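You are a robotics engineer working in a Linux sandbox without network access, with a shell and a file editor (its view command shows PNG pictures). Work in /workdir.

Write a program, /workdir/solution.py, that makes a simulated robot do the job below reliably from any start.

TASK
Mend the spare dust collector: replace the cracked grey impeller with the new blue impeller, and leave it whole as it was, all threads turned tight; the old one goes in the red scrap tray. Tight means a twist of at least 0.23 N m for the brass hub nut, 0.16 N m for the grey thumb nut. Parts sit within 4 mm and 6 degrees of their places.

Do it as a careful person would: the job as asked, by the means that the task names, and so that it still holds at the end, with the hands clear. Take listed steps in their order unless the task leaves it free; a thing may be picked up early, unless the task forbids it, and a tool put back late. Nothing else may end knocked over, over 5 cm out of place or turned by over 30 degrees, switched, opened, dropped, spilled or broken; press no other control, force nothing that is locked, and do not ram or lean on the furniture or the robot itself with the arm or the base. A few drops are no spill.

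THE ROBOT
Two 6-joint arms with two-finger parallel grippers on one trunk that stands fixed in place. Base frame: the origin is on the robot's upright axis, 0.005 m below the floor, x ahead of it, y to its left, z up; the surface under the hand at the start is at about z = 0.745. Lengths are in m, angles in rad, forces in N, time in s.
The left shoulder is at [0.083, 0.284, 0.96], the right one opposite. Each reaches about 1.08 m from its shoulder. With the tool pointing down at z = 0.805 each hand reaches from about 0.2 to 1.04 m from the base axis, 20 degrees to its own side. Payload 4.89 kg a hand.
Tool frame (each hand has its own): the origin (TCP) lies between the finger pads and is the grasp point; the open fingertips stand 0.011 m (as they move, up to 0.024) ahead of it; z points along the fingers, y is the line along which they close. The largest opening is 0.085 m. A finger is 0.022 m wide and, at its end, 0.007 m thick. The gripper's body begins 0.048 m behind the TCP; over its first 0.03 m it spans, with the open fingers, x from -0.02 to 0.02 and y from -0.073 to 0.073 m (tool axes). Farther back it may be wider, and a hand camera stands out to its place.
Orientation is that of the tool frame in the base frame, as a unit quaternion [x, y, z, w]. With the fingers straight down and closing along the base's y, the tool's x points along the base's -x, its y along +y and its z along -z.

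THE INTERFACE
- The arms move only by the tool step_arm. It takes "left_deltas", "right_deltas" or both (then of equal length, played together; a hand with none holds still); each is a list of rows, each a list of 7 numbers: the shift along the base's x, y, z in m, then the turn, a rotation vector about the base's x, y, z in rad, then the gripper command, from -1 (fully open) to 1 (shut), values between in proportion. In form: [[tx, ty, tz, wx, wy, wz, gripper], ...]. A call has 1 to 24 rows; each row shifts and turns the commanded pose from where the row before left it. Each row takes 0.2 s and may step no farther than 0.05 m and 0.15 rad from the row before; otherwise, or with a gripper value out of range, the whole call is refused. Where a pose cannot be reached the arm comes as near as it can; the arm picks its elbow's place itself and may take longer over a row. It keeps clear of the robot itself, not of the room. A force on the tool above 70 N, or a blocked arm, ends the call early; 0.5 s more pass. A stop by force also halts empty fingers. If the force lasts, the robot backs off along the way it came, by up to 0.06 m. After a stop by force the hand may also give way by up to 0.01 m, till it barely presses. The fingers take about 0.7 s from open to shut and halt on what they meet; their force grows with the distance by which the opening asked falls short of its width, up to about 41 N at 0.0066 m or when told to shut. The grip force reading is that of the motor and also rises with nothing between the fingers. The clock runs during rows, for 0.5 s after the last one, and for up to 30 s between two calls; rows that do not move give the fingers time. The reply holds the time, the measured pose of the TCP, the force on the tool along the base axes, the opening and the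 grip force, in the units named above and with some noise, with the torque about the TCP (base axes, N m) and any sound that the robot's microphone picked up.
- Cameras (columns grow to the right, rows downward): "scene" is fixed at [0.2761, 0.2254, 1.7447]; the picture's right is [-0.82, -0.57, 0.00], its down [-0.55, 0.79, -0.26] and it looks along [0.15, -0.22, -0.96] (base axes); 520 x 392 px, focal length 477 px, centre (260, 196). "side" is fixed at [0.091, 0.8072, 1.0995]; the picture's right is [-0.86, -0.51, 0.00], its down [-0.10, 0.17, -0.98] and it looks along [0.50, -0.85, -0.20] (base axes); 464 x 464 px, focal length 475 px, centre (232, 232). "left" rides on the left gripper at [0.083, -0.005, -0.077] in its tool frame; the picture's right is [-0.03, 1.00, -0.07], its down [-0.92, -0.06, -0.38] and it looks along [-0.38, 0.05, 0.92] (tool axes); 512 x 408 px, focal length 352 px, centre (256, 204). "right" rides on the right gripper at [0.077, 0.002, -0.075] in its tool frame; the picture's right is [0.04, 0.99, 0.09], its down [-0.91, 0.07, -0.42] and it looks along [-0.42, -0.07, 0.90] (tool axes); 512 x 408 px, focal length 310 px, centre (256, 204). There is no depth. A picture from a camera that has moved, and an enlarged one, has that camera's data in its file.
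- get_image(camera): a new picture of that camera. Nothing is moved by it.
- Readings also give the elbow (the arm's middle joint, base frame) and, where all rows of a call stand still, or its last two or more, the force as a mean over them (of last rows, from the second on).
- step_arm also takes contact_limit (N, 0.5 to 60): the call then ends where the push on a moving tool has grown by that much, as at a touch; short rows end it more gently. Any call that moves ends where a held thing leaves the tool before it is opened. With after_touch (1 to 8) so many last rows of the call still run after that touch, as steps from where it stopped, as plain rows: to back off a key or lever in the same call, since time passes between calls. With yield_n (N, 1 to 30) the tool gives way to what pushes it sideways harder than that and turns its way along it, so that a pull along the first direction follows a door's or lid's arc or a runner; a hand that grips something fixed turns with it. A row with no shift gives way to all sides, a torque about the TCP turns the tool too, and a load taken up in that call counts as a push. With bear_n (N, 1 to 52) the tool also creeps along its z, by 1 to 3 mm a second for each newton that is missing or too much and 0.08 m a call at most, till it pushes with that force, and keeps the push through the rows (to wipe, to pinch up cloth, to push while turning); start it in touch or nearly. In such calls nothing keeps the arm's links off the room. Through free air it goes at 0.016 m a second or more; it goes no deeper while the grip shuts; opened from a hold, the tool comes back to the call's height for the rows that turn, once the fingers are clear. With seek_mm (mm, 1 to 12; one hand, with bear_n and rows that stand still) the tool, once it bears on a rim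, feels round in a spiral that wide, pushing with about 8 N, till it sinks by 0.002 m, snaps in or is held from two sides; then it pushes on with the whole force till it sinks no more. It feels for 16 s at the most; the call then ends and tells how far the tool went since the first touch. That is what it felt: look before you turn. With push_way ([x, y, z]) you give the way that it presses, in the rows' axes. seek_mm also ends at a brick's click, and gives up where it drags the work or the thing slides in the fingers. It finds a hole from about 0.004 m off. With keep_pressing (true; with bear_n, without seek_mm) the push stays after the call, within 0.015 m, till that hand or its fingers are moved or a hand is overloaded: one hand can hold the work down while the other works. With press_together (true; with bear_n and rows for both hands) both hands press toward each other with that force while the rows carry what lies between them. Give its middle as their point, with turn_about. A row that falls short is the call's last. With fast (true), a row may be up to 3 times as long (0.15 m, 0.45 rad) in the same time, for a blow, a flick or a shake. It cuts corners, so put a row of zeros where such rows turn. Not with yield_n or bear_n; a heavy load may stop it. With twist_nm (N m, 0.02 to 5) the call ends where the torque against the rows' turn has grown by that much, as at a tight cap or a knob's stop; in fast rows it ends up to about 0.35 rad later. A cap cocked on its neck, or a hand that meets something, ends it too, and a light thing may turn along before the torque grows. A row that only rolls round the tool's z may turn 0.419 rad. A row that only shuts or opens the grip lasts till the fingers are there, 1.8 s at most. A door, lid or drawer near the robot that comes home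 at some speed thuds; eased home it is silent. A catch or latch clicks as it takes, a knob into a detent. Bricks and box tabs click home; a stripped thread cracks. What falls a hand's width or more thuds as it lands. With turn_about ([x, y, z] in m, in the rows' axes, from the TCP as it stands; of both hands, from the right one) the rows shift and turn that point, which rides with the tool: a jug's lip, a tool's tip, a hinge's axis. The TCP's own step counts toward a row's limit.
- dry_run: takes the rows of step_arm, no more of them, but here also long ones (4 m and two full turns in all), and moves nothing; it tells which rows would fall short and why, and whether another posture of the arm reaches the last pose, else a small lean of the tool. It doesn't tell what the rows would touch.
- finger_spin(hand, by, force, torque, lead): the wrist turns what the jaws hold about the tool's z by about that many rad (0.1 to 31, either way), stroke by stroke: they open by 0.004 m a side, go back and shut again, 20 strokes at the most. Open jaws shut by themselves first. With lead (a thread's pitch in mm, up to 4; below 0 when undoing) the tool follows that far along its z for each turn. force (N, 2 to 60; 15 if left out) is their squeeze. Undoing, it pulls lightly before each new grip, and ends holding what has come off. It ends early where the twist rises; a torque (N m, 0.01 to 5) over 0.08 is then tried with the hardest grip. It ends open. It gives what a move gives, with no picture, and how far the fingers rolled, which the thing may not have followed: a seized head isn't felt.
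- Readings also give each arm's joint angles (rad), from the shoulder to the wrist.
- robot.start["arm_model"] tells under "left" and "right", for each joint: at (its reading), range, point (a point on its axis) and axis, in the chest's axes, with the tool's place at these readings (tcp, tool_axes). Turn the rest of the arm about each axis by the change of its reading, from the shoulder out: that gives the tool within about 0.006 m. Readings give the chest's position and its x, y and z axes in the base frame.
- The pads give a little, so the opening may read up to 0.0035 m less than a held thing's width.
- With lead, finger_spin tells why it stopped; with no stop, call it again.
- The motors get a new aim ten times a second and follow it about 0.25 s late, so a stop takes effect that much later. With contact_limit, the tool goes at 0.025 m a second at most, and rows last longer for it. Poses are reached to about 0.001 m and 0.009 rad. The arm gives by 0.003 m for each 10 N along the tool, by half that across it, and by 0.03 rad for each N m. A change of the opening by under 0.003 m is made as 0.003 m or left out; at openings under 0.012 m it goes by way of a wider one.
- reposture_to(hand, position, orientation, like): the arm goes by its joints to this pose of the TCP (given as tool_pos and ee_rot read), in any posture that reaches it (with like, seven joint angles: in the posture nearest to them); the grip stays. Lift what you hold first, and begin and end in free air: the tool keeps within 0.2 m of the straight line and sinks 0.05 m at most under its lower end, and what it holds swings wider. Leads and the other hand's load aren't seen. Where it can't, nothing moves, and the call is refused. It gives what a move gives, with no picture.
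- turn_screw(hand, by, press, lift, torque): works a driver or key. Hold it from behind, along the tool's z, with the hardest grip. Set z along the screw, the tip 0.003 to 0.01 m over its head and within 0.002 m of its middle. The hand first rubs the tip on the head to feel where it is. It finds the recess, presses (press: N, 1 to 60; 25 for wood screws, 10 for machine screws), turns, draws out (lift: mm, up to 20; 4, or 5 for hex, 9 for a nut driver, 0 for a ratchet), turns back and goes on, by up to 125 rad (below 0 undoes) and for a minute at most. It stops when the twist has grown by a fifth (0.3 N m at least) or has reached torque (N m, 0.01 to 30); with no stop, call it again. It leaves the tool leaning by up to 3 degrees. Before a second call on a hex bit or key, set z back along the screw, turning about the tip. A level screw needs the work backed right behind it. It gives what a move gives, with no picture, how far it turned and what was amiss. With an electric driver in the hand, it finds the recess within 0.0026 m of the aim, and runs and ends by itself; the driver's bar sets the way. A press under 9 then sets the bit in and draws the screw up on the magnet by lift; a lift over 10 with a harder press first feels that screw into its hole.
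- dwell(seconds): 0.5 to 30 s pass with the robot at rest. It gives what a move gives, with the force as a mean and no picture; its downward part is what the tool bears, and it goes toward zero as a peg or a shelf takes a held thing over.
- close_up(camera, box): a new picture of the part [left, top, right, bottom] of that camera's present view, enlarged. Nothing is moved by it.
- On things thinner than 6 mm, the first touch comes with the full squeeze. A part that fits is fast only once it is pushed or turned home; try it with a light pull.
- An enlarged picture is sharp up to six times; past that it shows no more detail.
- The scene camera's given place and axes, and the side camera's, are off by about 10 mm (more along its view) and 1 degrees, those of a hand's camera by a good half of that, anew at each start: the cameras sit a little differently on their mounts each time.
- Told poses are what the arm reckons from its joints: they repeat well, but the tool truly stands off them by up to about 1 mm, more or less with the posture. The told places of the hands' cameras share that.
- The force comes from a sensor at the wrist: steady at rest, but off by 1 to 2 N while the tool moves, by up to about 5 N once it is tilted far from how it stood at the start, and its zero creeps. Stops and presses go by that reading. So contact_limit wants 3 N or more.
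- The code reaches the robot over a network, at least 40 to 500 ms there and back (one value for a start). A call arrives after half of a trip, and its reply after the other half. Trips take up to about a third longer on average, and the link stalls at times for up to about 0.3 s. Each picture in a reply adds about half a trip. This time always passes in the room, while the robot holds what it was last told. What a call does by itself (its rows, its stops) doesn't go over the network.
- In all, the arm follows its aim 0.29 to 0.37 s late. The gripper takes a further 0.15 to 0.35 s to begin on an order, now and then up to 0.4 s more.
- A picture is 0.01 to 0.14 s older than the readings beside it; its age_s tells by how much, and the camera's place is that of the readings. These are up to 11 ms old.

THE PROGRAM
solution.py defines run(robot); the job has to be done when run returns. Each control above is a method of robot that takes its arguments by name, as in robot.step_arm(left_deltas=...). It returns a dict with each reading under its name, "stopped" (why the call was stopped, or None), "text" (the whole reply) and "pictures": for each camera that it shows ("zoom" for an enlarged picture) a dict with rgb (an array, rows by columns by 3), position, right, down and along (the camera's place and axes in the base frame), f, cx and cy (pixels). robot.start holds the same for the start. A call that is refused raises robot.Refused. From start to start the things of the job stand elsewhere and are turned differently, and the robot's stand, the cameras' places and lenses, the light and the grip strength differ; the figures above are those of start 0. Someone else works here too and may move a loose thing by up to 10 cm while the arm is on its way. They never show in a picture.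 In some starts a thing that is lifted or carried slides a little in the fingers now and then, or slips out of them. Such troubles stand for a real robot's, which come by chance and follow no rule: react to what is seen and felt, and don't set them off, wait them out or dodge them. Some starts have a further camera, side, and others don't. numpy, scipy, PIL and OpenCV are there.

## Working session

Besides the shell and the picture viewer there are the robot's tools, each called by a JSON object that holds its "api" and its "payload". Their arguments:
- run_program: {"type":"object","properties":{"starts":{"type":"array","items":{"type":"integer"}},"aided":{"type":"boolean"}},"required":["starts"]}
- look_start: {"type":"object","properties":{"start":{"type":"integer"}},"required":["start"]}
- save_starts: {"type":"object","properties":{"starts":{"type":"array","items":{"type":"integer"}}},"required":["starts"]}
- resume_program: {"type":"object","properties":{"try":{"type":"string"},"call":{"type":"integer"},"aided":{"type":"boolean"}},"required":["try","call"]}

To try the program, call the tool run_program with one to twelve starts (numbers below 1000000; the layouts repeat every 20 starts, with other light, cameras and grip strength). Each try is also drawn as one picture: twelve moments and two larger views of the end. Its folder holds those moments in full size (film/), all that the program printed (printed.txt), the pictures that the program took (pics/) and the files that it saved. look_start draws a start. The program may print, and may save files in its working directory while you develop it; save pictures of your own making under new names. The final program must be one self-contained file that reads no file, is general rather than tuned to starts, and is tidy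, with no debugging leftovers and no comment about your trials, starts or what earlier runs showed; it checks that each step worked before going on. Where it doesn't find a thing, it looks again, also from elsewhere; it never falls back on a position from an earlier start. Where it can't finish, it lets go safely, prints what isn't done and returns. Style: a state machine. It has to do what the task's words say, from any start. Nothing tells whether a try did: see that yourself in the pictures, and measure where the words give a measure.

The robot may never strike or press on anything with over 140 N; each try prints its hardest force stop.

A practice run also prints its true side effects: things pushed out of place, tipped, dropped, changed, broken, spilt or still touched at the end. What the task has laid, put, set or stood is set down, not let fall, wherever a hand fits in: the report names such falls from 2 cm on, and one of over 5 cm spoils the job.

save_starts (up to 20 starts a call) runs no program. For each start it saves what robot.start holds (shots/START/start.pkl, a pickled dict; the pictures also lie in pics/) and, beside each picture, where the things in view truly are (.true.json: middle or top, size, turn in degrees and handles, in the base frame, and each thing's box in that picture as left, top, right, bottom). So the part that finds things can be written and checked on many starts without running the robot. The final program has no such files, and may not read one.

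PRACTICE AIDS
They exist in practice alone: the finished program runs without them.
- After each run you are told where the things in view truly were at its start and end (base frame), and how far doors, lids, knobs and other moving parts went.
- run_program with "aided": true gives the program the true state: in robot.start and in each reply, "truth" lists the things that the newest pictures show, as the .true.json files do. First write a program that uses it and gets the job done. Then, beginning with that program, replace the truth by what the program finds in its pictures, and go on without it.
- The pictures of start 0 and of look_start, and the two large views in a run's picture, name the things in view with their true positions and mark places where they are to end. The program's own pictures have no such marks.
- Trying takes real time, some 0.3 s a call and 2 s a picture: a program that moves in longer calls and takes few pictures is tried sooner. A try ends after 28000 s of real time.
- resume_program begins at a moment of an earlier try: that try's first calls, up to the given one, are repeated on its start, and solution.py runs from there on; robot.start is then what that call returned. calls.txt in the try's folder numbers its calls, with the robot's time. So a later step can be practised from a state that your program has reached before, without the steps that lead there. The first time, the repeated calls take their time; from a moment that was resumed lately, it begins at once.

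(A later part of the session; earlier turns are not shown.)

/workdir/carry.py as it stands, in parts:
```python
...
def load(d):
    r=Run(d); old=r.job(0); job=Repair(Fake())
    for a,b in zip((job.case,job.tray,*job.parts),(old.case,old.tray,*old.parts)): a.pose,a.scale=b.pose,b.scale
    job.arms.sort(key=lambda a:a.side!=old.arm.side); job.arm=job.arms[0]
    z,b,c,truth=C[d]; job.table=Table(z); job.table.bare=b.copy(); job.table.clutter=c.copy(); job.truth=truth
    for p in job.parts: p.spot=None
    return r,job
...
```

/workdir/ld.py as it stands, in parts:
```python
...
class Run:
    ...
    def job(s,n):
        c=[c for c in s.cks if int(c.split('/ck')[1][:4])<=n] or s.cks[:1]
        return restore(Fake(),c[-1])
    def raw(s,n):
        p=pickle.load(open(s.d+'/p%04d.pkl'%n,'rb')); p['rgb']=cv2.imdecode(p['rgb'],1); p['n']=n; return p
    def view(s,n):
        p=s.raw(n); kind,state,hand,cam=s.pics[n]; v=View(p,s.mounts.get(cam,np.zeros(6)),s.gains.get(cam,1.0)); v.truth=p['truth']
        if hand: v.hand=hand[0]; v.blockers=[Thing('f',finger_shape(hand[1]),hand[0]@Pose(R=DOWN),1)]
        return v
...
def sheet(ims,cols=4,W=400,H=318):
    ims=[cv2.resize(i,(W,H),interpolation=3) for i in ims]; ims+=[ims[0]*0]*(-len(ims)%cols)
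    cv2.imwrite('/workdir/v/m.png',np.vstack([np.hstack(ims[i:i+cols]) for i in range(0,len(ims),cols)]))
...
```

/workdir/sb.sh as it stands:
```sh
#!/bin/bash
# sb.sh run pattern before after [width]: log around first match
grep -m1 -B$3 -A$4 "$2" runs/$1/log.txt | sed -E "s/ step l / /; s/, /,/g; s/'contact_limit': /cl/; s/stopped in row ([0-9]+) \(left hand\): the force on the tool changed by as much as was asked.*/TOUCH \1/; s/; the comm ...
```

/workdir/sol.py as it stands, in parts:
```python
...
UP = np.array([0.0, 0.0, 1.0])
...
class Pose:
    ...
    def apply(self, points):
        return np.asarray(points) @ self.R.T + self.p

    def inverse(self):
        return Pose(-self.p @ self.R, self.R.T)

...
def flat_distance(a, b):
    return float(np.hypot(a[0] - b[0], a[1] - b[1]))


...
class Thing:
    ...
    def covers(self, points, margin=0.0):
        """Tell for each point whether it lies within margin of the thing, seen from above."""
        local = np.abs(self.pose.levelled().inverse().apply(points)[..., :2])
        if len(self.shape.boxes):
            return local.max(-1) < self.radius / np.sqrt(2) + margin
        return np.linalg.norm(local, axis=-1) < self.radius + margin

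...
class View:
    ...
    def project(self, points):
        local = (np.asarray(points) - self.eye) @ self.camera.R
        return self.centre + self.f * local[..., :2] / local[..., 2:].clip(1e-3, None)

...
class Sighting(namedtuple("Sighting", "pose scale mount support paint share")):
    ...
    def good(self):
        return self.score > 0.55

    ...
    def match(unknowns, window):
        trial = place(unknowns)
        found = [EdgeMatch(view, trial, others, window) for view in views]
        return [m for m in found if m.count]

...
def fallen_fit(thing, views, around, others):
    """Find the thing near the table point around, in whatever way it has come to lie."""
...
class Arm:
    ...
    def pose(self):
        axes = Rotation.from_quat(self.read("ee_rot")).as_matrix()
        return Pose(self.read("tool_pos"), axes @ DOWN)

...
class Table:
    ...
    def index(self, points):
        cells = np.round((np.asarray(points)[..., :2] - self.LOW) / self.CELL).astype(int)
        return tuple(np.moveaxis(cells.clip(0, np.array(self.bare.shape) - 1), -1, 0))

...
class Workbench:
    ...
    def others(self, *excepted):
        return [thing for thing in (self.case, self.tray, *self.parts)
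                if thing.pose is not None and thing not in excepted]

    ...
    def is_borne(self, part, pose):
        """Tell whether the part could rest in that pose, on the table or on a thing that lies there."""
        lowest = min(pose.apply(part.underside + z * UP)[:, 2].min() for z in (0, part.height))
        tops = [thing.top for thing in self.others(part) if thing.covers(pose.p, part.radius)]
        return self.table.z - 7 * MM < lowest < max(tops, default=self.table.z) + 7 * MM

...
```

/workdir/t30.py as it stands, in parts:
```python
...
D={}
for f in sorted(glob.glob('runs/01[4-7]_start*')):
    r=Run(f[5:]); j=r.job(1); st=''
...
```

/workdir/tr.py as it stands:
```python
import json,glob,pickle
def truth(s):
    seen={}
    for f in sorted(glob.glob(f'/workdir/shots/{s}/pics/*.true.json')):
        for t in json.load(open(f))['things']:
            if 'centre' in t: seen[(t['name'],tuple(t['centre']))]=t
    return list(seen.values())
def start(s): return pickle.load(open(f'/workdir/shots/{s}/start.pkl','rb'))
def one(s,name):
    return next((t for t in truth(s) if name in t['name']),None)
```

```bash
cd /workdir && cat ld.py && cat t29.py && ./sb.sh 021_start171 'AWKWARD (.take off., .second' 0 90 170 | grep -v ' step ' | cut -c1-170 | head -90
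```

```text
"""load pictures of a dev run with finger masks and the calibrated mount"""
import re,glob,pickle,sys,time
import numpy as np
_src=open('/workdir/sol.py').read()+open('/workdir/src/dev.py').read()
exec(compile(_src,'/workdir/solution_dev','exec'))
fit_logged=fit; fit=_fit
import tr,mont
class Fake:
    Refused=KeyError; start=tr.start(0); n=0; t=0; offline=1
class Run:
    def __init__(s,d):
        s.d='/workdir/runs/'+d; s.pics={}; last={}; state=''; s.log=open(s.d+'/log.txt').read().split('\n'); cam='left'
        for l in s.log:
            if l.startswith('STATE'): state=l[6:l.index(' t=')]
            m=re.match(r'  #(\d+) \d+ \w+ (\w) .*?(\[[-\d., ]+\]) y(\S+) t\S+ F.* g (\S+) ',l)
            if m: last[m[2]]=(Pose(eval(m[3]),yaw=np.radians(float(m[4]))),float(m[5]))
            m=re.match(r'  #(\d+) pic (\w+)',l)
            if m:
                if m[2]!='zoom': cam=m[2]
                s.pics[int(m[1])]=(m[2],state,last.get(cam[0]),cam)
        s.cks=sorted(glob.glob(s.d+'/ck*.pkl'))
        s.mounts={a.side:a.mount for a in s.job(99999).arms} if s.cks else {}
        s.gains={a.side:getattr(a,"gains",1.0) for a in s.job(99999).arms} if s.cks else {}
    def job(s,n):
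        c=[c for c in s.cks if int(c.split('/ck')[1][:4])<=n] or s.cks[:1]
        return restore(Fake(),c[-1])
    def raw(s,n):
        p=pickle.load(open(s.d+'/p%04d.pkl'%n,'rb')); p['rgb']=cv2.imdecode(p['rgb'],1); p['n']=n; return p
    def view(s,n):
        p=s.raw(n); kind,state,hand,cam=s.pics[n]; v=View(p,s.mounts.get(cam,np.zeros(6)),s.gains.get(cam,1.0)); v.truth=p['truth']
        if hand: v.hand=hand[0]; v.blockers=[Thing('f',finger_shape(hand[1]),hand[0]@Pose(R=DOWN),1)]
        return v
    def find(s,pat,kind=None): return [n for n,p in s.pics.items() if re.search(pat,p[1]) and kind in(None,p[0])]
def draw(v,things=(),others=(),k=1.0,label=None):
    im=cv2.resize(v.rgb[...,::-1].copy(),None,fx=k,fy=k,interpolation=2)
    for t in things:
        m=EdgeMatch(v,t,[o for o in others if o is not t],MM)
        if not m.count: continue
        for u,ok in zip(m.pixels,m.supported()): cv2.circle(im,tuple(int(x) for x in ((u+.5)*k-.5)*16),14,(0,255,0) if ok else (0,0,255),-1,cv2.LINE_AA,4)
    cv2.putText(im,str(label or v.n),(3,14),0,.5,(0,255,255),1)
    return im
def sheet(ims,cols=4,W=400,H=318):
    ims=[cv2.resize(i,(W,H),interpolation=3) for i in ims]; ims+=[ims[0]*0]*(-len(ims)%cols)
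    cv2.imwrite('/workdir/v/m.png',np.vstack([np.hstack(ims[i:i+cols]) for i in range(0,len(ims),cols)]))
def th(t,s): return Thing(t.name,t.shape,s.pose,s.scale)
def S(s): return 'None' if s is None else '%s yaw %.2f tilt %.1f sc %.3f sup %.2f paint %.2f share %.2f'%(s.pose.p,np.degrees(s.pose.yaw),np.degrees(s.pose.tilt),s.scale,s.support,s.paint,s.share)
from ld import *
for f in sorted(glob.glob('runs/020_start*')):
    r=Run(f[5:]); prev=None; st=''
    for l in r.log:
        if l.startswith('STATE'): st=l
        m=re.match(r'  #(\d+) \d+ step l n1 d\[0.0, 0.0, 0.0\].*?(\[0\.[-\d., ]+\]) y(\S+) t(\S+) F.* g (\S+) (\S+)',l)
        if m and 'pick_up' in st and 'nut' in st and float(m[6])>20 and float(m[4])>8:
            j=r.job(int(m[1])-1); p=j.part; d=(eval(m[2])-p.pose.p)*1e3; t=np.radians(float(m[4]))
            print(f[-3:],m[1],p.name[:3],'ptilt %.0f lean %s aside %.1f tip h %.1f (over table %.1f)'%(np.degrees(p.pose.tilt),m[4],np.hypot(*d[:2])-24*np.sin(t),d[2]-24*np.cos(t),(eval(m[2])[2]-j.table.z)*1e3-24*np.cos(t)),'gap',m[5])
AWKWARD ('take off','second thumb nut') [117. 31. 0.]
 #256 478 n14 d[0.0,0.0,-53.7] w0.00 {cl3.0} [0.5731,0.2762,0.8559] y0.3 t0.4 F [-0.5,0.8,1.3] T [-0.13,-0.07,0.0] g 0.0236 51.8 
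 #257 479 n1 d[0.0,0.0,0.0] w0.00 [0.573,0.2762,0.8559] y0.3 t0.4 F [-0.4,0.8,1.2] T [-0.12,-0.06,0.0] g 0.0343 0.1 
 #258 480 n1 d[0.0,0.0,0.0] w0.00 [0.5731,0.2762,0.8559] y0.3 t0.4 F [-0.2,1.0,1.3] T [-0.16,-0.03,0.0] g 0.0 36.7 
Setback: the AWKWARD DROP of take off second thumb nut
STATE recover take off second thumb nut t=480 call=258 cpu=64
 #259 482 n1 d[0.0,0.0,0.0] w0.00 [0.5731,0.2762,0.8559] y0.3 t0.4 F [-0.4,0.8,1.4] T [-0.14,-0.06,0.0] g 0.0348 0.0 
 #260 485 n11 d[0.2,-0.2,40.0] w0.00 {cl6} [0.5727,0.2763,0.8947] y0.3 t0.4 F [-0.8,0.9,0.3] T [-0.13,-0.12,-0.02] g 0.0348 0.0 
STATE inspect take off second thumb nut t=485 call=260 cpu=64
 #261 486 n1 d[0.0,0.0,8.6] w0.00 [0.5726,0.2763,0.9033] y0.3 t0.4 F [-0.7,0.7,0.6] T [-0.1,-0.12,-0.01] g 0.0348 0.1 
 #262 488 n6 d[-113.5,42.5,220.6] w-0.01 [0.4594,0.3189,1.1246] y-0.1 t0.5 F [-0.2,0.8,0.6] T [-0.11,-0.06,-0.01] g 0.0348 0.1 
 #263 489 n2 d[0.0,0.0,0.0] w-0.00 [0.4594,0.3188,1.1245] y-0.1 t0.3 F [-0.6,0.4,0.5] T [-0.07,-0.1,-0.01] g 0.0348 0.1 
 #264 pic left
 T spare dust collector case [0.459,0.319,0.799] -35.0 0 [0.744,0.854]
 T fan guard [0.459,0.319,0.82] -35.0 0 [0.813,0.826]
 T pleated filter cassette [0.459,0.319,0.831] -35.0 0 [0.822,0.84]
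 T padded grille [0.459,0.319,0.843] -35.0 0 [0.822,0.864]
 T grey thumb nut [0.568,0.28,0.75] -60.0 0 [0.744,0.757]
 fit grille #264 dof3 [0.4588 0.3186 0.8228] yaw -35.3 tilt 0.0 sup 0.99 paint 1.00 share 1.00 moved [-0.5 -0.2 0. ]
 fit grille #264 dof3 [0.4588 0.3186 0.8228] yaw -35.3 tilt 0.0 sup 0.99 paint 1.00 share 1.00 moved [-0.3 -0.6 0. ]
 fit grille #264 dof3 [0.4358 0.3349 0.8228] yaw -35.5 tilt 0.0 sup 0.80 paint 0.80 share 0.97 moved [-0.6 1.5 0. ]
 fit grille #264 dof3 [0.4703 0.3347 0.8228] yaw -35.4 tilt 0.0 sup 0.69 paint 0.50 share 1.00 moved [-0.1 -1.5 0. ]
 fit grille #264 dof3 [0.4884 0.3602 0.8228] yaw 144.6 tilt 0.0 sup 0.71 paint 0.00 share 1.00 moved [1. 1.4 0. ]
 #265 491 n5 d[-0.5,-0.2,-160.0] w0.00 [0.4586,0.318,0.9648] y-0.1 t0.3 F [-0.6,0.9,1.0] T [-0.13,-0.09,0.0] g 0.0348 0.0 
 #266 pic left
 fit grille #266 dof3 [0.4592 0.3185 0.8228] yaw -35.4 tilt 0.0 sup 0.99 paint 1.00 share 0.86 moved [ 0.4 -0.1 0. ]
 #267 493 n1 d[0.0,0.0,0.0] w0.00 [0.4587,0.3179,0.9649] y-0.1 t0.3 F [-0.4,0.9,0.9] T [-0.15,-0.07,0.0] g 0.0852 0.1 
 #268 495 n4 d[94.2,-42.2,119.0] w-0.00 [0.5534,0.2759,1.0837] y-0.1 t0.2 F [-0.7,0.6,0.1] T [-0.1,-0.11,-0.01] g 0.0852 0.2 
 #269 496 n2 d[0.0,0.0,0.0] w-0.00 [0.5531,0.2761,1.0832] y-0.1 t0.3 F [-1.3,0.9,0.5] T [-0.15,-0.19,-0.01] g 0.0852 0.0 
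 #270 pic left
 #271 498 n4 d[-0.0,70.0,-139.0] w-0.00 [0.5531,0.3458,0.9438] y-0.1 t0.4 F [-0.5,-0.3,1.7] T [0.04,-0.1,0.0] g 0.0852 0.1 
 #272 499 n2 d[0.0,0.0,0.0] w0.00 [0.5534,0.3456,0.9441] y-0.1 t0.3 F [-0.3,-0.1,1.1] T [0.01,-0.05,-0.01] g 0.0852 0.2 
 #273 pic left
 #274 501 n5 d[0.0,-140.0,139.0] w0.00 [0.5529,0.2058,1.0833] y-0.1 t0.3 F [-0.6,1.1,0.9] T [-0.16,-0.09,-0.01] g 0.0852 0.1 
 #275 502 n2 d[0.0,0.0,0.0] w-0.00 [0.553,0.2062,1.0829] y-0.1 t0.3 F [-0.5,1.4,0.7] T [-0.2,-0.09,0.0] g 0.0852 0.1 
 #276 pic left
 fit second thumb nut #270 dof6 [0.4932 0.2651 0.7439] yaw 0.0 tilt 90.0 sup 0.00 paint 0.00 share 0.00 moved [0. 0. 0.]
 fit second thumb nut #270 dof6 [0.4989 0.2736 0.7439] yaw 0.0 tilt 90.0 sup 0.00 paint 0.00 share 0.00 moved [0. 0. 0.]
 fit second thumb nut #270 dof6 [0.5467 0.3402 0.7439] yaw 0.0 tilt 90.0 sup 0.00 paint 0.00 share 0.00 moved [0. 0. 0.]
 fit second thumb nut #270 dof6 [0.4934 0.2647 0.7539] yaw 0.0 tilt 90.0 sup 0.00 paint 0.00 share 0.00 moved [0. 0. 0.]
 fit second thumb nut #270 dof6 [0.498 0.2739 0.7539] yaw 0.0 tilt 90.0 sup 0.00 paint 0.00 share 0.00 moved [0. 0. 0.]
 fit second thumb nut #270 dof6 [0.5448 0.3381 0.7539] yaw 0.0 tilt 90.0 sup 0.00 paint 0.00 share 0.00 moved [0. 0. 0.]
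 fit second thumb nut #270 dof6 [0.4927 0.2651 0.7639] yaw 0.0 tilt 90.0 sup 0.00 paint 0.00 share 0.00 moved [0. 0. 0.]
 fit second thumb nut #270 dof6 [0.5366 0.3287 0.7639] yaw 0.0 tilt 90.0 sup 0.00 paint 0.00 share 0.00 moved [0. 0. 0.]
 fit second thumb nut #270 dof6 [0.4971 0.2731 0.7639] yaw 0.0 tilt 90.0 sup 0.00 paint 0.00 share 0.00 moved [0. 0. 0.]
 fit second thumb nut #270 dof6 [0.5408 0.3343 0.7739] yaw 0.0 tilt 90.0 sup 0.00 paint 0.00 share 0.00 moved [0. 0. 0.]
 fit second thumb nut #270 dof6 [0.5347 0.3273 0.7739] yaw 0.0 tilt 90.0 sup 0.00 paint 0.00 share 0.00 moved [0. 0. 0.]
 fit second thumb nut #270 dof6 [0.5295 0.3195 0.7739] yaw 0.0 tilt 90.0 sup 0.00 paint 0.00 share 0.00 moved [0. 0. 0.]
 fit second thumb nut #270 dof6 [0.4483 0.4146 0.7839] yaw 0.0 tilt 90.0 sup 0.00 paint 0.00 share 0.00 moved [0. 0. 0.]
 fit second thumb nut #270 dof6 [0.4449 0.4112 0.7839] yaw 0.0 tilt 90.0 sup 0.00 paint 0.00 share 0.00 moved [0. 0. 0.]
 fit second thumb nut #270 dof6 [0.5388 0.3327 0.7839] yaw 0.0 tilt 90.0 sup 0.00 paint 0.00 share 0.00 moved [0. 0. 0.]
 fit second thumb nut #270 dof6 [0.4493 0.4108 0.7939] yaw 0.0 tilt 90.0 sup 0.00 paint 0.00 share 0.00 moved [0. 0. 0.]
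 fit second thumb nut #270 dof6 [0.5359 0.3317 0.7939] yaw 0.0 tilt 90.0 sup 0.00 paint 0.00 share 0.00 moved [0. 0. 0.]
 fit second thumb nut #270 dof6 [0.446 0.4074 0.7939] yaw 0.0 tilt 90.0 sup 0.00 paint 0.00 share 0.00 moved [0. 0. 0.]
 fit second thumb nut #270 dof6 [0.4502 0.4067 0.8039] yaw 0.0 tilt 90.0 sup 0.00 paint 0.00 share 0.00 moved [0. 0. 0.]
 fit second thumb nut #270 dof6 [0.5338 0.3296 0.8039] yaw 0.0 tilt 90.0 sup 0.00 paint 0.00 share 0.00 moved [0. 0. 0.]
 fit second thumb nut #270 dof6 [0.468 0.3937 0.8039] yaw 0.0 tilt 90.0 sup 0.00 paint 0.00 share 0.00 moved [0. 0. 0.]
 fit second thumb nut #270 dof6 [0.4506 0.4028 0.8139] yaw 0.0 tilt 90.0 sup 0.00 paint 0.00 share 0.00 moved [0. 0. 0.]
 fit second thumb nut #270 dof6 [0.5322 0.3284 0.8139] yaw 0.0 tilt 90.0 sup 0.00 paint 0.00 share 0.00 moved [0. 0. 0.]
 fit second thumb nut #270 dof6 [0.5402 0.3388 0.8139] yaw 0.0 tilt 90.0 sup 0.00 paint 0.00 share 0.00 moved [0. 0. 0.]
 fit second thumb nut #270 dof6 [0.4514 0.398 0.8239] yaw 0.0 tilt 90.0 sup 0.00 paint 0.00 share 0.00 moved [0. 0. 0.]
 fit second thumb nut #270 dof6 [0.5274 0.3228 0.8239] yaw 0.0 tilt 90.0 sup 0.00 paint 0.00 share 0.00 moved [0. 0. 0.]
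 fit second thumb nut #270 dof6 [0.5306 0.3268 0.8239] yaw 0.0 tilt 90.0 sup 0.00 paint 0.00 share 0.00 moved [0. 0. 0.]
 fit second thumb nut #270 dof6 [0.4579 0.3855 0.8394] yaw -20.1 tilt 90.3 sup 0.54 paint 0.90 share 0.31 moved [ 5.8 -7.6 5.5]
 fit second thumb nut #270 dof6 [0.5345 0.3333 0.8324] yaw 1.1 tilt 90.1 sup 0.00 paint 0.67 share 0.00 moved [-0.1 -0.7 -1.5]
 fit second thumb nut #270 dof6 [0.5261 0.3224 0.8359] yaw -9.2 tilt 82.1 sup 0.59 paint 1.00 share 0.19 moved [0.3 1.2 2. ]
 fit second thumb nut #270 dof6 [0.4555 0.389 0.8326] yaw 9.1 tilt 89.8 sup 0.00 paint 0.00 share 0.00 moved [ 2.5 0.7 -11.3]
 fit second thumb nut #270 dof6 [0.468 0.3746 0.8506] yaw 0.9 tilt 92.9 sup 0.60 paint 0.94 share 0.90 moved [-0.2 -3.3 6.7]
 fit second thumb nut #270 dof6 [0.5362 0.332 0.8318] yaw 8.7 tilt 89.7 sup 0.00 paint 0.00 share 0.00 moved [ 4. -0.4 -12.1]
 fit second thumb nut #270 dof6 [0.4513 0.3871 0.8429] yaw 2.9 tilt 104.5 sup 0.74 paint 0.95 share 0.42 moved [ -2.5 2.7 -11. ]
 fit second thumb nut #270 dof6 [0.5309 0.3342 0.8454] yaw 7.4 tilt 81.7 sup 0.72 paint 0.91 share 0.72 moved [ 0.3 4.3 -8.5]
 fit second thumb nut #270 dof6 [0.5212 0.3188 0.853 ] yaw -1.8 tilt 86.9 sup 0.53 paint 1.00 share 0.93 moved [-0.6 0.8 -0.9]
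 fit second thumb nut #270 dof6 [0.4595 0.3853 0.8366] yaw -27.0 tilt 93.2 sup 0.49 paint 0.67 share 0.20 moved [ 1.6 -0.3 -2.8]
 fit second thumb nut #270 dof6 [0.4682 0.3751 0.8492] yaw -0.6 tilt 91.0 sup 0.65 paint 0.91 share 0.87 moved [ 0.2 0.5 -1.4]
 fit second thumb nut #270 dof6 [0.5344 0.3361 0.8307] yaw 8.2 tilt 79.3 sup 0.00 paint 0.00 share 0.00 moved [ 3.5 1.9 -14.7]
 fit second thumb nut #270 dof6 [0.4486 0.3924 0.836 ] yaw -1.9 tilt 109.6 sup 0.44 paint 1.00 share 0.05 moved [-2.7 5.3 -6.9]
 fit second thumb nut #270 dof6 [0.4542 0.3922 0.8312] yaw 0.0 tilt 2.8 sup 0.00 paint 0.90 share 0.00 moved [-1.3 0.5 -3.6]
 fit second thumb nut #270 dof6 [0.4496 0.3957 0.8338] yaw -0.2 tilt 19.4 sup 0.83 paint 0.89 share 0.63 moved [-4.3 4.9 -1.2]
 fit second thumb nut #270 dof6 [0.4543 0.3955 0.8304] yaw -0.5 tilt 10.5 sup 0.00 paint 0.92 share 0.00 moved [-2.8 2.9 -4.7]
 fit second thumb nut #270 dof6 [0.4485 0.3951 0.832 ] yaw 1.5 tilt 39.3 sup 0.46 paint 0.86 share 0.12 moved [-4. 1.6 -3.8]
 fit second thumb nut #270 dof6 [0.4538 0.3864 0.8279] yaw -0.0 tilt 41.0 sup 1.00 paint 0.00 share 0.02 moved [-0. -2.3 -7.9]
 fit second thumb nut #270 dof6 [0.4583 0.3901 0.8254] yaw -2.4 tilt 36.3 sup 0.00 paint 0.00 share 0.00 moved [ -0.2 0.1 -10.4]
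 fit second thumb nut #270 dof6 [0.4566 0.3958 0.8374] yaw 1.9 tilt 41.3 sup 0.64 paint 0.94 share 0.70 moved [-0.6 1.1 1.5]
 fit second thumb nut #270 dof6 [0.4502 0.402 0.8422] yaw 10.6 tilt 104.1 sup 0.46 paint 1.00 share 0.25 moved [-5.3 3.8 0.9]
 fit second thumb nut #270 dof6 [0.4488 0.3958 0.8414] yaw 13.0 tilt 90.3 sup 0.50 paint 0.96 share 0.26 moved [-4.2 -1.9 0.1]
 fit second thumb nut #270 dof6 [0.4492 0.3951 0.8409] yaw 11.7 tilt 93.3 sup 0.76 paint 0.87 share 0.26 moved [-1.7 -1.2 -0.4]
 fit second thumb nut #270 dof6 [0.4487 0.4008 0.8294] yaw 4.4 tilt 95.4 sup 0.00 paint 0.00 share 0.00 moved [ -0.8 6.6 -11.9]
 fit second thumb nut #270 dof6 [0.4495 0.3895 0.8379] yaw 0.8 tilt 86.4 sup 0.53 paint 0.92 share 0.21 moved [ 0.4 -2.3 -3.4]
 fit second thumb nut #270 dof6 [0.4511 0.3912 0.8366] yaw -2.6 tilt 86.0 sup 0.43 paint 0.92 share 0.15 moved [ 1.6 1.9 -4.7]
 fit second thumb nut #270 dof6 [0.4532 0.3899 0.8371] yaw -4.9 tilt 75.1 sup 0.54 paint 0.95 share 0.20 moved [ 2.3 2.8 -4.2]
```

```bash
cd /workdir && ls runs | sed 's/_.*//' | uniq -c | tail -8 && cat > b1.py <<'E'
"""collect triples of fallen-nut views with the truth"""
from ld import *
cases=[]
for f in sorted(glob.glob('runs/01[4-7]_start*')+glob.glob('runs/02[01]_start*')):
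    try: r=Run(f[5:])
    except Exception as e: continue
    seen=set()
    ns=sorted(r.pics)
    for l in r.log:
        m=re.match(r'    fit (.* nut) #(\d+) dof[56]',l)
        if m and int(m[2]) not in seen and 'inspect' in r.pics[int(m[2])][1]:
            n=int(m[2]); seen.add(n); tri=ns[ns.index(n):ns.index(n)+3]
            j=r.job(n); p=[q for q in j.parts if q.name==m[1]][0]
            T=[]; aided=False
            for k in tri:
                tt=r.raw(k)['truth']; aided|=tt is not None
                T+=[t for t in tt or [] if t['name'].split()[-2:]==p.name.split()[-2:] and not any(o is not p and o.shape is p.shape and flat_distance(o.pose.p,t['centre'])<.008 for o in j.parts)]
            if not aided: continue
            around=r.pics[n][2][0].apply([.02,0,0]); around[2]=j.table.z
            cases.append((f[5:],tri,p.name,around,T[-1] if T else None,len(T)))
pickle.dump(cases,open('v/fallen_cases.pkl','wb'))
print(len(cases),Counter((c[2][-9:],c[5],c[4] is not None and flat_distance(c[4]['centre'],c[3])<.14) for c in cases))
E
python3 b1.py
```

```text
     12 014
     12 015
     12 016
     12 017
     12 018
      2 019
     12 020
     12 021
1750 Counter({('hub nut', 0, False): 775, ('hub nut', 3, True): 283, ('thumb nut', 3, True): 192, ('thumb nut', 3, False): 141, ('hub nut', 2, False): 115, ('hub nut', 3, False): 98, ('thumb nut', 0, False): 86, ('hub nut', 1, False): 38, ('hub nut', 2, True): 22})
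```

```bash
cd /workdir && cat > b2.py <<'E'
"""benchmark of fallen_fit for nuts: b2.py tag [shard]"""
import os; os.environ['OMP_NUM_THREADS']=os.environ['OPENBLAS_NUM_THREADS']='1'
from ld import *
import multiprocessing as mp
cv2.setNumThreads(1)
cases=pickle.load(open('v/fallen_cases.pkl','rb')); cnt=Counter(); sel=[]
for c in cases:
    vis=c[5]>=2 and flat_distance(c[4]['centre'],c[3])<.12
    key=(c[0],c[2],tuple(np.round(c[4]['centre'],2)) if vis else None)
    cnt[key]+=1
    if cnt[key]<=(2 if vis else 1 if 'hub' in c[2] else 2): sel.append(c+(vis,))
def one(c):
    r=Run(c[0]); j=r.job(c[1][0]); p=[q for q in j.parts if q.name==c[2]][0]
    vs=[r.view(n) for n in c[1]]; t=time.process_time()
    s=j.fallen_fit(p,vs,c[3]) if hasattr(j,'fallen_fit') else fallen_fit(p,vs,c[3],j.others(p))
    t=time.process_time()-t
    if s is None: return c,None,t
    cen=s.pose.apply(p.height/2*UP)
    return c,dict(score=s.score,sup=s.support,paint=s.paint,share=s.share,tilt=np.degrees(s.pose.tilt),err=None if c[4] is None else (cen-c[4]['centre'])*1e3,loc=j.case.pose.inverse().apply(cen)*1e3,borne=j.is_borne(p,s.pose) if hasattr(j,'is_borne') else True),t
def summary(R,thr=.78):
    C=Counter()
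    for c,s,t in R:
        ok=s and s['score']>thr and s['borne']
        C[c[2][-9:],'vis' if c[6] else 'neg',('edge' if c[4]['tilt']>45 and c[4]['tilt']<135 else 'flat') if c[6] else '','none' if not ok else 'false' if s['err'] is None or np.linalg.norm(s['err'])>15 else 'true' if np.linalg.norm(s['err'])<4 else 'rough']+=1
    for k in sorted(C): print(k,C[k])
    print('time',np.mean([t for *_,t in R]))
if __name__=='__main__':
    print(len(sel)); R=mp.Pool(2).map(one,sel,4); pickle.dump(R,open('v/b2_%s.pkl'%sys.argv[1],'wb')); summary(R)
E
timeout 3000 python3 b2.py base
```

```text
197
('hub nut', 'neg', '', 'false') 2
('hub nut', 'neg', '', 'none') 10
('hub nut', 'vis', 'edge', 'none') 9
('hub nut', 'vis', 'edge', 'rough') 3
('hub nut', 'vis', 'edge', 'true') 3
('hub nut', 'vis', 'flat', 'none') 10
('hub nut', 'vis', 'flat', 'true') 46
('thumb nut', 'neg', '', 'false') 14
('thumb nut', 'neg', '', 'none') 17
('thumb nut', 'vis', 'edge', 'false') 4
('thumb nut', 'vis', 'edge', 'none') 6
('thumb nut', 'vis', 'flat', 'false') 3
('thumb nut', 'vis', 'flat', 'none') 7
('thumb nut', 'vis', 'flat', 'true') 63
time 3.330072298791878
```

```bash
cd /workdir && cat > b3.py <<'E'
import pickle,sys,numpy as np
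R=pickle.load(open('v/b2_%s.pkl'%sys.argv[1],'rb')); good=[]
for i,(c,s,t) in enumerate(R):
    ok=s and s['score']>.78 and s['borne']; e=None if not s or s['err'] is None else np.linalg.norm(s['err'])
    if ok and e is not None and e<4: good.append(s['score']); continue
    if not ok and not c[6]: continue
    print(i,c[0][:3],c[0][-3:],c[1][0],c[2][-9:-4],'tilt%s'%c[4]['tilt'] if c[6] else 'neg',s and 'sc %.2f(%.2f %.2f %.2f) t%.0f loc %s err %s %s'%(s['score'],s['sup'],s['paint'],s['share'],s['tilt'],s['loc'].round().astype(int).tolist(),e and (round(e) if e>20 else s['err'].round().astype(int).tolist()),'' if s['borne'] else 'unborne'))
print(np.percentile(good,[0,5,10,25,50]).round(2))
E
python3 b3.py base
```

```text
38 017 134 817 thumb neg sc 0.95(0.95 1.00 1.00) t4 loc [27, -162, 6] err None 
40 017 135 221 thumb neg sc 0.98(0.98 1.00 1.00) t1 loc [118, -47, 7] err None 
41 017 136 130 thumb tilt0 sc 0.57(0.57 1.00 0.48) t83 loc [9, -32, 112] err [12, 3, -15] 
42 017 136 139 thumb tilt0 sc 0.56(0.56 1.00 0.46) t71 loc [13, -35, 117] err [10, -1, -9] 
43 017 136 149 thumb neg sc 0.89(0.89 1.00 0.62) t90 loc [-49, 37, 100] err 105 
47 020 149 137 thumb neg sc 0.99(0.99 1.00 1.00) t2 loc [174, 146, 4] err None 
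48 020 149 146 thumb neg sc 0.99(0.99 0.98 1.00) t12 loc [174, 146, 5] err None 
52 020 150 221 thumb tilt180 sc 0.72(0.72 1.00 0.49) t87 loc [44, -2, 95] err 181 
57 020 151 217 thumb tilt90 sc 0.73(0.73 1.00 0.57) t95 loc [-53, 22, 101] err 130 
58 020 151 227 thumb tilt90 sc 0.80(0.80 1.00 0.25) t98 loc [53, 47, 94] err 207 
59 020 152 133 thumb tilt0 sc 0.93(0.93 1.00 0.73) t91 loc [-38, -3, 97] err 172 
60 020 152 142 thumb neg sc 0.81(0.81 1.00 0.39) t2 loc [47, 39, 89] err 106 
69 020 153 134 thumb neg sc 0.99(0.99 0.96 1.00) t5 loc [105, 117, 6] err None 
73 020 153 389 hub tilt0 None
75 020 153 546 hub tilt0 None
82 020 154 612 hub tilt0 None
84 020 154 763 hub tilt0 None
91 020 156 719 hub tilt90 sc 0.59(0.68 0.62 0.84) t87 loc [-29, -54, 20] err [-2, 1, -4] 
92 020 156 728 hub tilt90 sc 0.77(0.77 0.78 0.76) t83 loc [-29, -57, 28] err [-4, 1, 4] 
107 020 158 384 hub tilt0 None
109 020 158 443 hub tilt0 None
112 020 160 132 thumb tilt0 sc 0.81(0.81 1.00 0.55) t94 loc [44, 35, 95] err 141 
119 020 160 774 hub tilt0 None
121 020 160 932 hub tilt0 None
122 020 161 132 thumb tilt90 sc 0.88(1.00 1.00 0.22) t87 loc [32, -12, 94] err 196 
125 020 161 286 thumb tilt90 sc 0.93(0.93 1.00 1.00) t92 loc [-31, 62, 123] err 137 
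126 021 162 138 thumb neg sc 0.99(0.99 1.00 1.00) t12 loc [89, 118, 5] err None 
132 021 163 463 hub tilt90 sc 0.83(0.83 0.80 1.00) t90 loc [180, 324, 19] err [-1, -1, 4] 
133 021 163 472 hub tilt90 sc 0.92(0.92 0.99 0.97) t75 loc [177, 326, 24] err [2, 0, 9] 
135 021 164 220 thumb tilt90 sc 0.67(0.67 1.00 0.93) t79 loc [48, 40, 103] err 109 
136 021 164 229 thumb tilt90 sc 0.67(0.67 1.00 0.29) t92 loc [48, -2, 93] err 119 
137 021 164 239 thumb neg sc 0.89(0.89 1.00 0.45) t101 loc [45, 36, 95] err 105 
143 021 165 520 hub tilt90 sc 0.75(0.75 0.80 1.00) t85 loc [107, -26, 17] err [-2, -1, 5] 
144 021 165 529 hub tilt90 sc 0.56(0.84 0.41 0.76) t97 loc [95, -22, 14] err [-4, 12, 2] 
148 021 166 370 hub tilt0 None
149 021 166 381 hub tilt0 None
157 021 167 225 thumb neg sc 0.97(0.97 1.00 1.00) t1 loc [80, 124, 6] err None 
158 021 167 361 hub neg sc 0.96(0.96 0.94 1.00) t4 loc [-109, -30, 5] err None 
159 021 168 139 thumb tilt0 sc 1.00(1.00 1.00 0.26) t89 loc [44, 40, 96] err 123 
164 021 168 512 hub tilt90 sc 0.89(0.89 0.79 0.58) t30 loc [467, -72, 2] err [2, 1, -13] unborne
165 021 168 521 hub tilt90 sc 0.78(0.79 0.74 0.67) t13 loc [472, -71, 3] err [3, -4, -12] 
168 021 168 708 hub tilt90 sc 0.73(0.73 0.78 1.00) t84 loc [465, -67, 25] err [-2, -1, 10] 
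169 021 168 717 hub tilt90 sc 0.77(0.81 0.70 0.98) t91 loc [464, -65, 15] err [0, 0, 1] 
171 021 169 132 thumb tilt90 None
173 021 169 151 thumb neg sc 0.79(0.79 1.00 0.29) t86 loc [46, -21, 94] err 120 
174 021 169 173 thumb tilt90 None
175 021 170 134 thumb tilt90 sc 0.75(0.75 1.00 1.00) t56 loc [-185, 79, 75] err 156 unborne
177 021 170 173 thumb tilt90 sc 0.80(0.80 0.95 0.61) t93 loc [45, 51, 97] err 199 
179 021 171 130 thumb tilt0 None
180 021 171 140 thumb neg sc 0.82(0.82 1.00 0.43) t77 loc [45, 45, 98] err 109 
181 021 171 149 thumb tilt0 None
183 021 171 270 thumb tilt0 sc 0.78(0.78 0.93 0.62) t87 loc [-27, 45, 101] err 169 
185 021 171 308 thumb tilt0 sc 0.74(0.74 1.00 0.28) t87 loc [50, 33, 95] err 108 
186 021 171 403 thumb neg sc 0.86(0.86 1.00 0.32) t88 loc [48, 10, 97] err 114 
191 021 172 382 hub neg sc 0.88(0.88 0.96 1.00) t8 loc [-102, 51, 5] err None 
192 021 173 131 thumb neg sc 0.97(0.97 1.00 1.00) t1 loc [-3, -134, 7] err None 
194 021 173 403 hub tilt90 sc 0.58(0.65 0.64 1.00) t51 loc [53, 59, 14] err [4, 1, -9] 
195 021 173 413 hub tilt90 None
[0.8  0.83 0.86 0.92 0.96]
```

```bash
cd /workdir && cat > b4.py <<'E'
from ld import *
R=pickle.load(open('v/b2_base.pkl','rb')); ims=[]
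for i in map(int,sys.argv[1:]):
    c=R[i][0]; r=Run(c[0])
    for n in c[1]:
        v=r.view(n); u=v.project(np.array(c[4]['centre'])); im=cv2.getRectSubPix(v.rgb[...,::-1].copy(),(80,80),tuple(map(float,u)))
        im=cv2.resize(im,(170,170),interpolation=2); cv2.putText(im,str(i),(3,14),0,.5,(0,0,255),1); ims.append(im)
sheet(ims,9,170,170)
E
python3 b4.py 57 122 135 171 175 179 183 52 41 73 82 148 91 132 133 143 164 194
```

```text
(no output)
```

View /workdir/v/m.png

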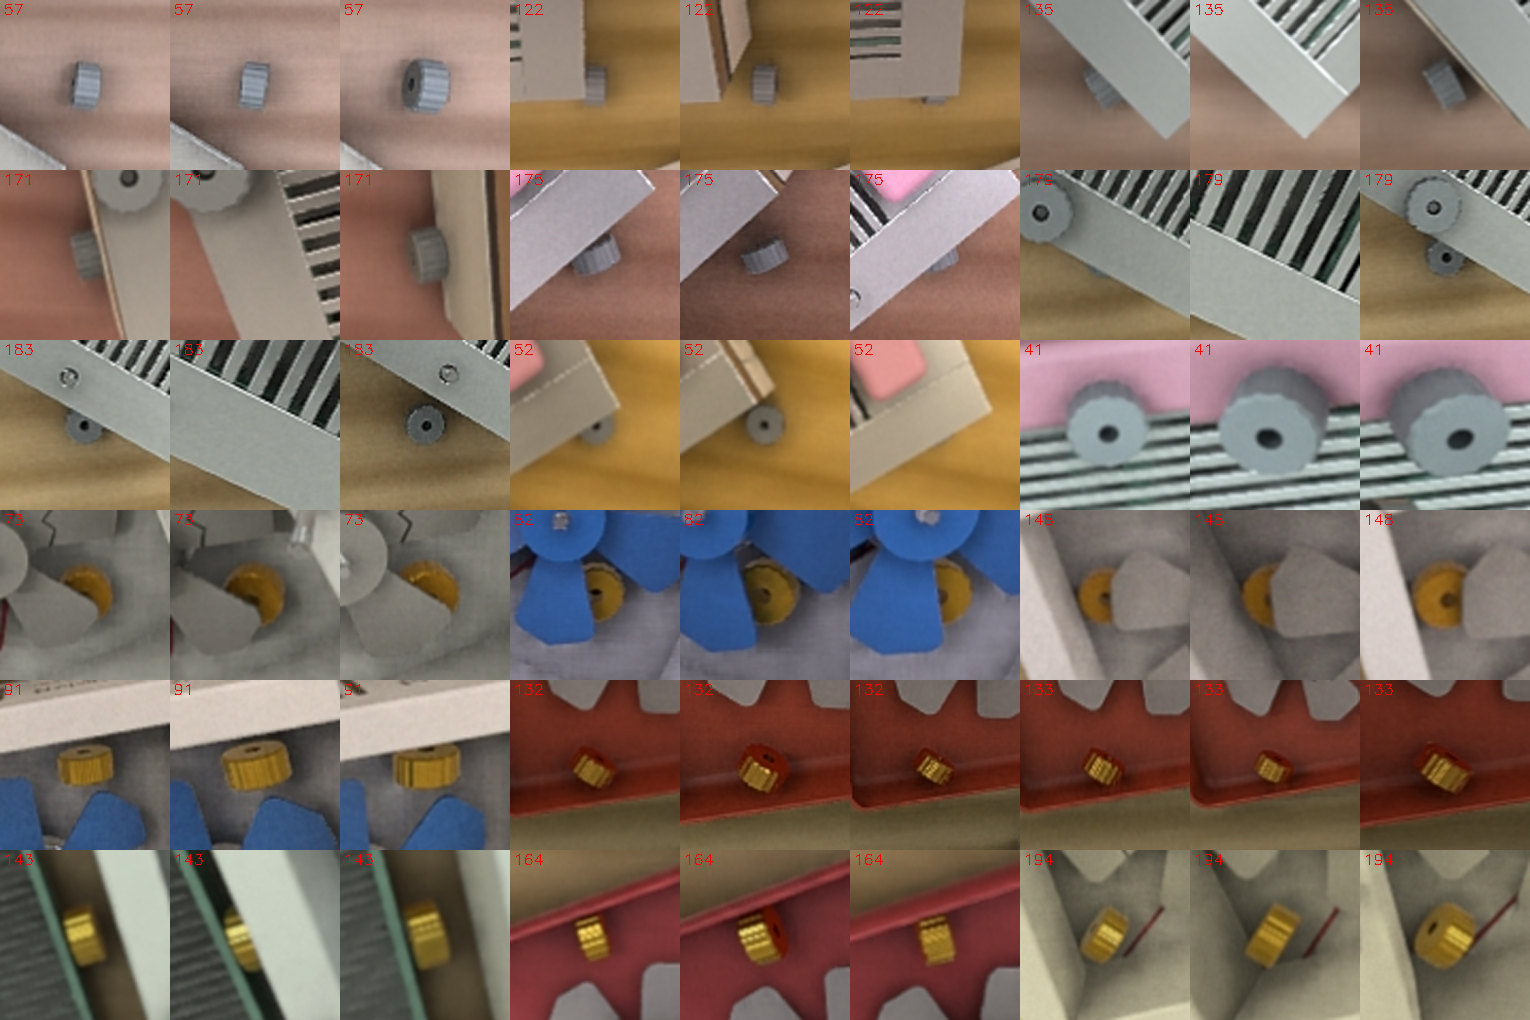

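```bash
cd /workdir && cat > b5.py <<'E'
from ld import *
cases=pickle.load(open('v/fallen_cases.pkl','rb')); seen=set(); out=[]
for c in cases:
    if c[4] is None: continue
    key=(c[0],tuple(np.round(c[4]['centre'],2)))
    if key in seen: continue
    seen.add(key); j=Run(c[0]).job(c[1][0]); t=c[4]
    out.append((int(t['tilt']),round((t['foot_top_z'][0]-j.table.z)/j.case.mm),round((t['centre'][2]-j.table.z)/j.case.mm,0), 'in' if j.case.covers(np.array(t['centre'])) else ''))
print(sorted(Counter(out).items()))
E
python3 b5.py
```

```text
[((0, -1, np.float64(5.0), ''), 6), ((0, -1, np.float64(6.0), ''), 3), ((0, 0, np.float64(5.0), ''), 3), ((0, 0, np.float64(6.0), ''), 35), ((0, 1, np.float64(6.0), ''), 1), ((0, 3, np.float64(9.0), ''), 2), ((0, 4, np.float64(9.0), ''), 2), ((0, 4, np.float64(10.0), ''), 1), ((0, 11, np.float64(16.0), 'in'), 4), ((0, 11, np.float64(17.0), 'in'), 1), ((0, 12, np.float64(17.0), 'in'), 1), ((0, 21, np.float64(27.0), ''), 1), ((0, 48, np.float64(53.0), 'in'), 1), ((0, 65, np.float64(71.0), 'in'), 1), ((0, 94, np.float64(100.0), 'in'), 2), ((0, 94, np.float64(101.0), 'in'), 1), ((0, 95, np.float64(100.0), 'in'), 1), ((0, 114, np.float64(119.0), 'in'), 1), ((7, 15, np.float64(23.0), ''), 1), ((31, 4, np.float64(15.0), ''), 1), ((90, -5, np.float64(11.0), ''), 1), ((90, -4, np.float64(11.0), ''), 1), ((90, -3, np.float64(10.0), ''), 1), ((90, -2, np.float64(11.0), ''), 2), ((90, -1, np.float64(11.0), ''), 2), ((90, -1, np.float64(14.0), ''), 2), ((90, 0, np.float64(15.0), ''), 1), ((90, 1, np.float64(15.0), ''), 1), ((90, 6, np.float64(22.0), 'in'), 1), ((90, 6, np.float64(23.0), 'in'), 1), ((180, -1, np.float64(5.0), ''), 2), ((180, -1, np.float64(6.0), ''), 2), ((180, 0, np.float64(5.0), ''), 1), ((180, 0, np.float64(6.0), ''), 5), ((180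, 1, np.float64(6.0), ''), 1), ((180, 4, np.float64(9.0), ''), 1), ((180, 4, np.float64(10.0), ''), 1), ((180, 11, np.float64(16.0), 'in'), 1), ((180, 11, np.float64(17.0), 'in'), 4), ((180, 94, np.float64(101.0), 'in'), 1)]
```

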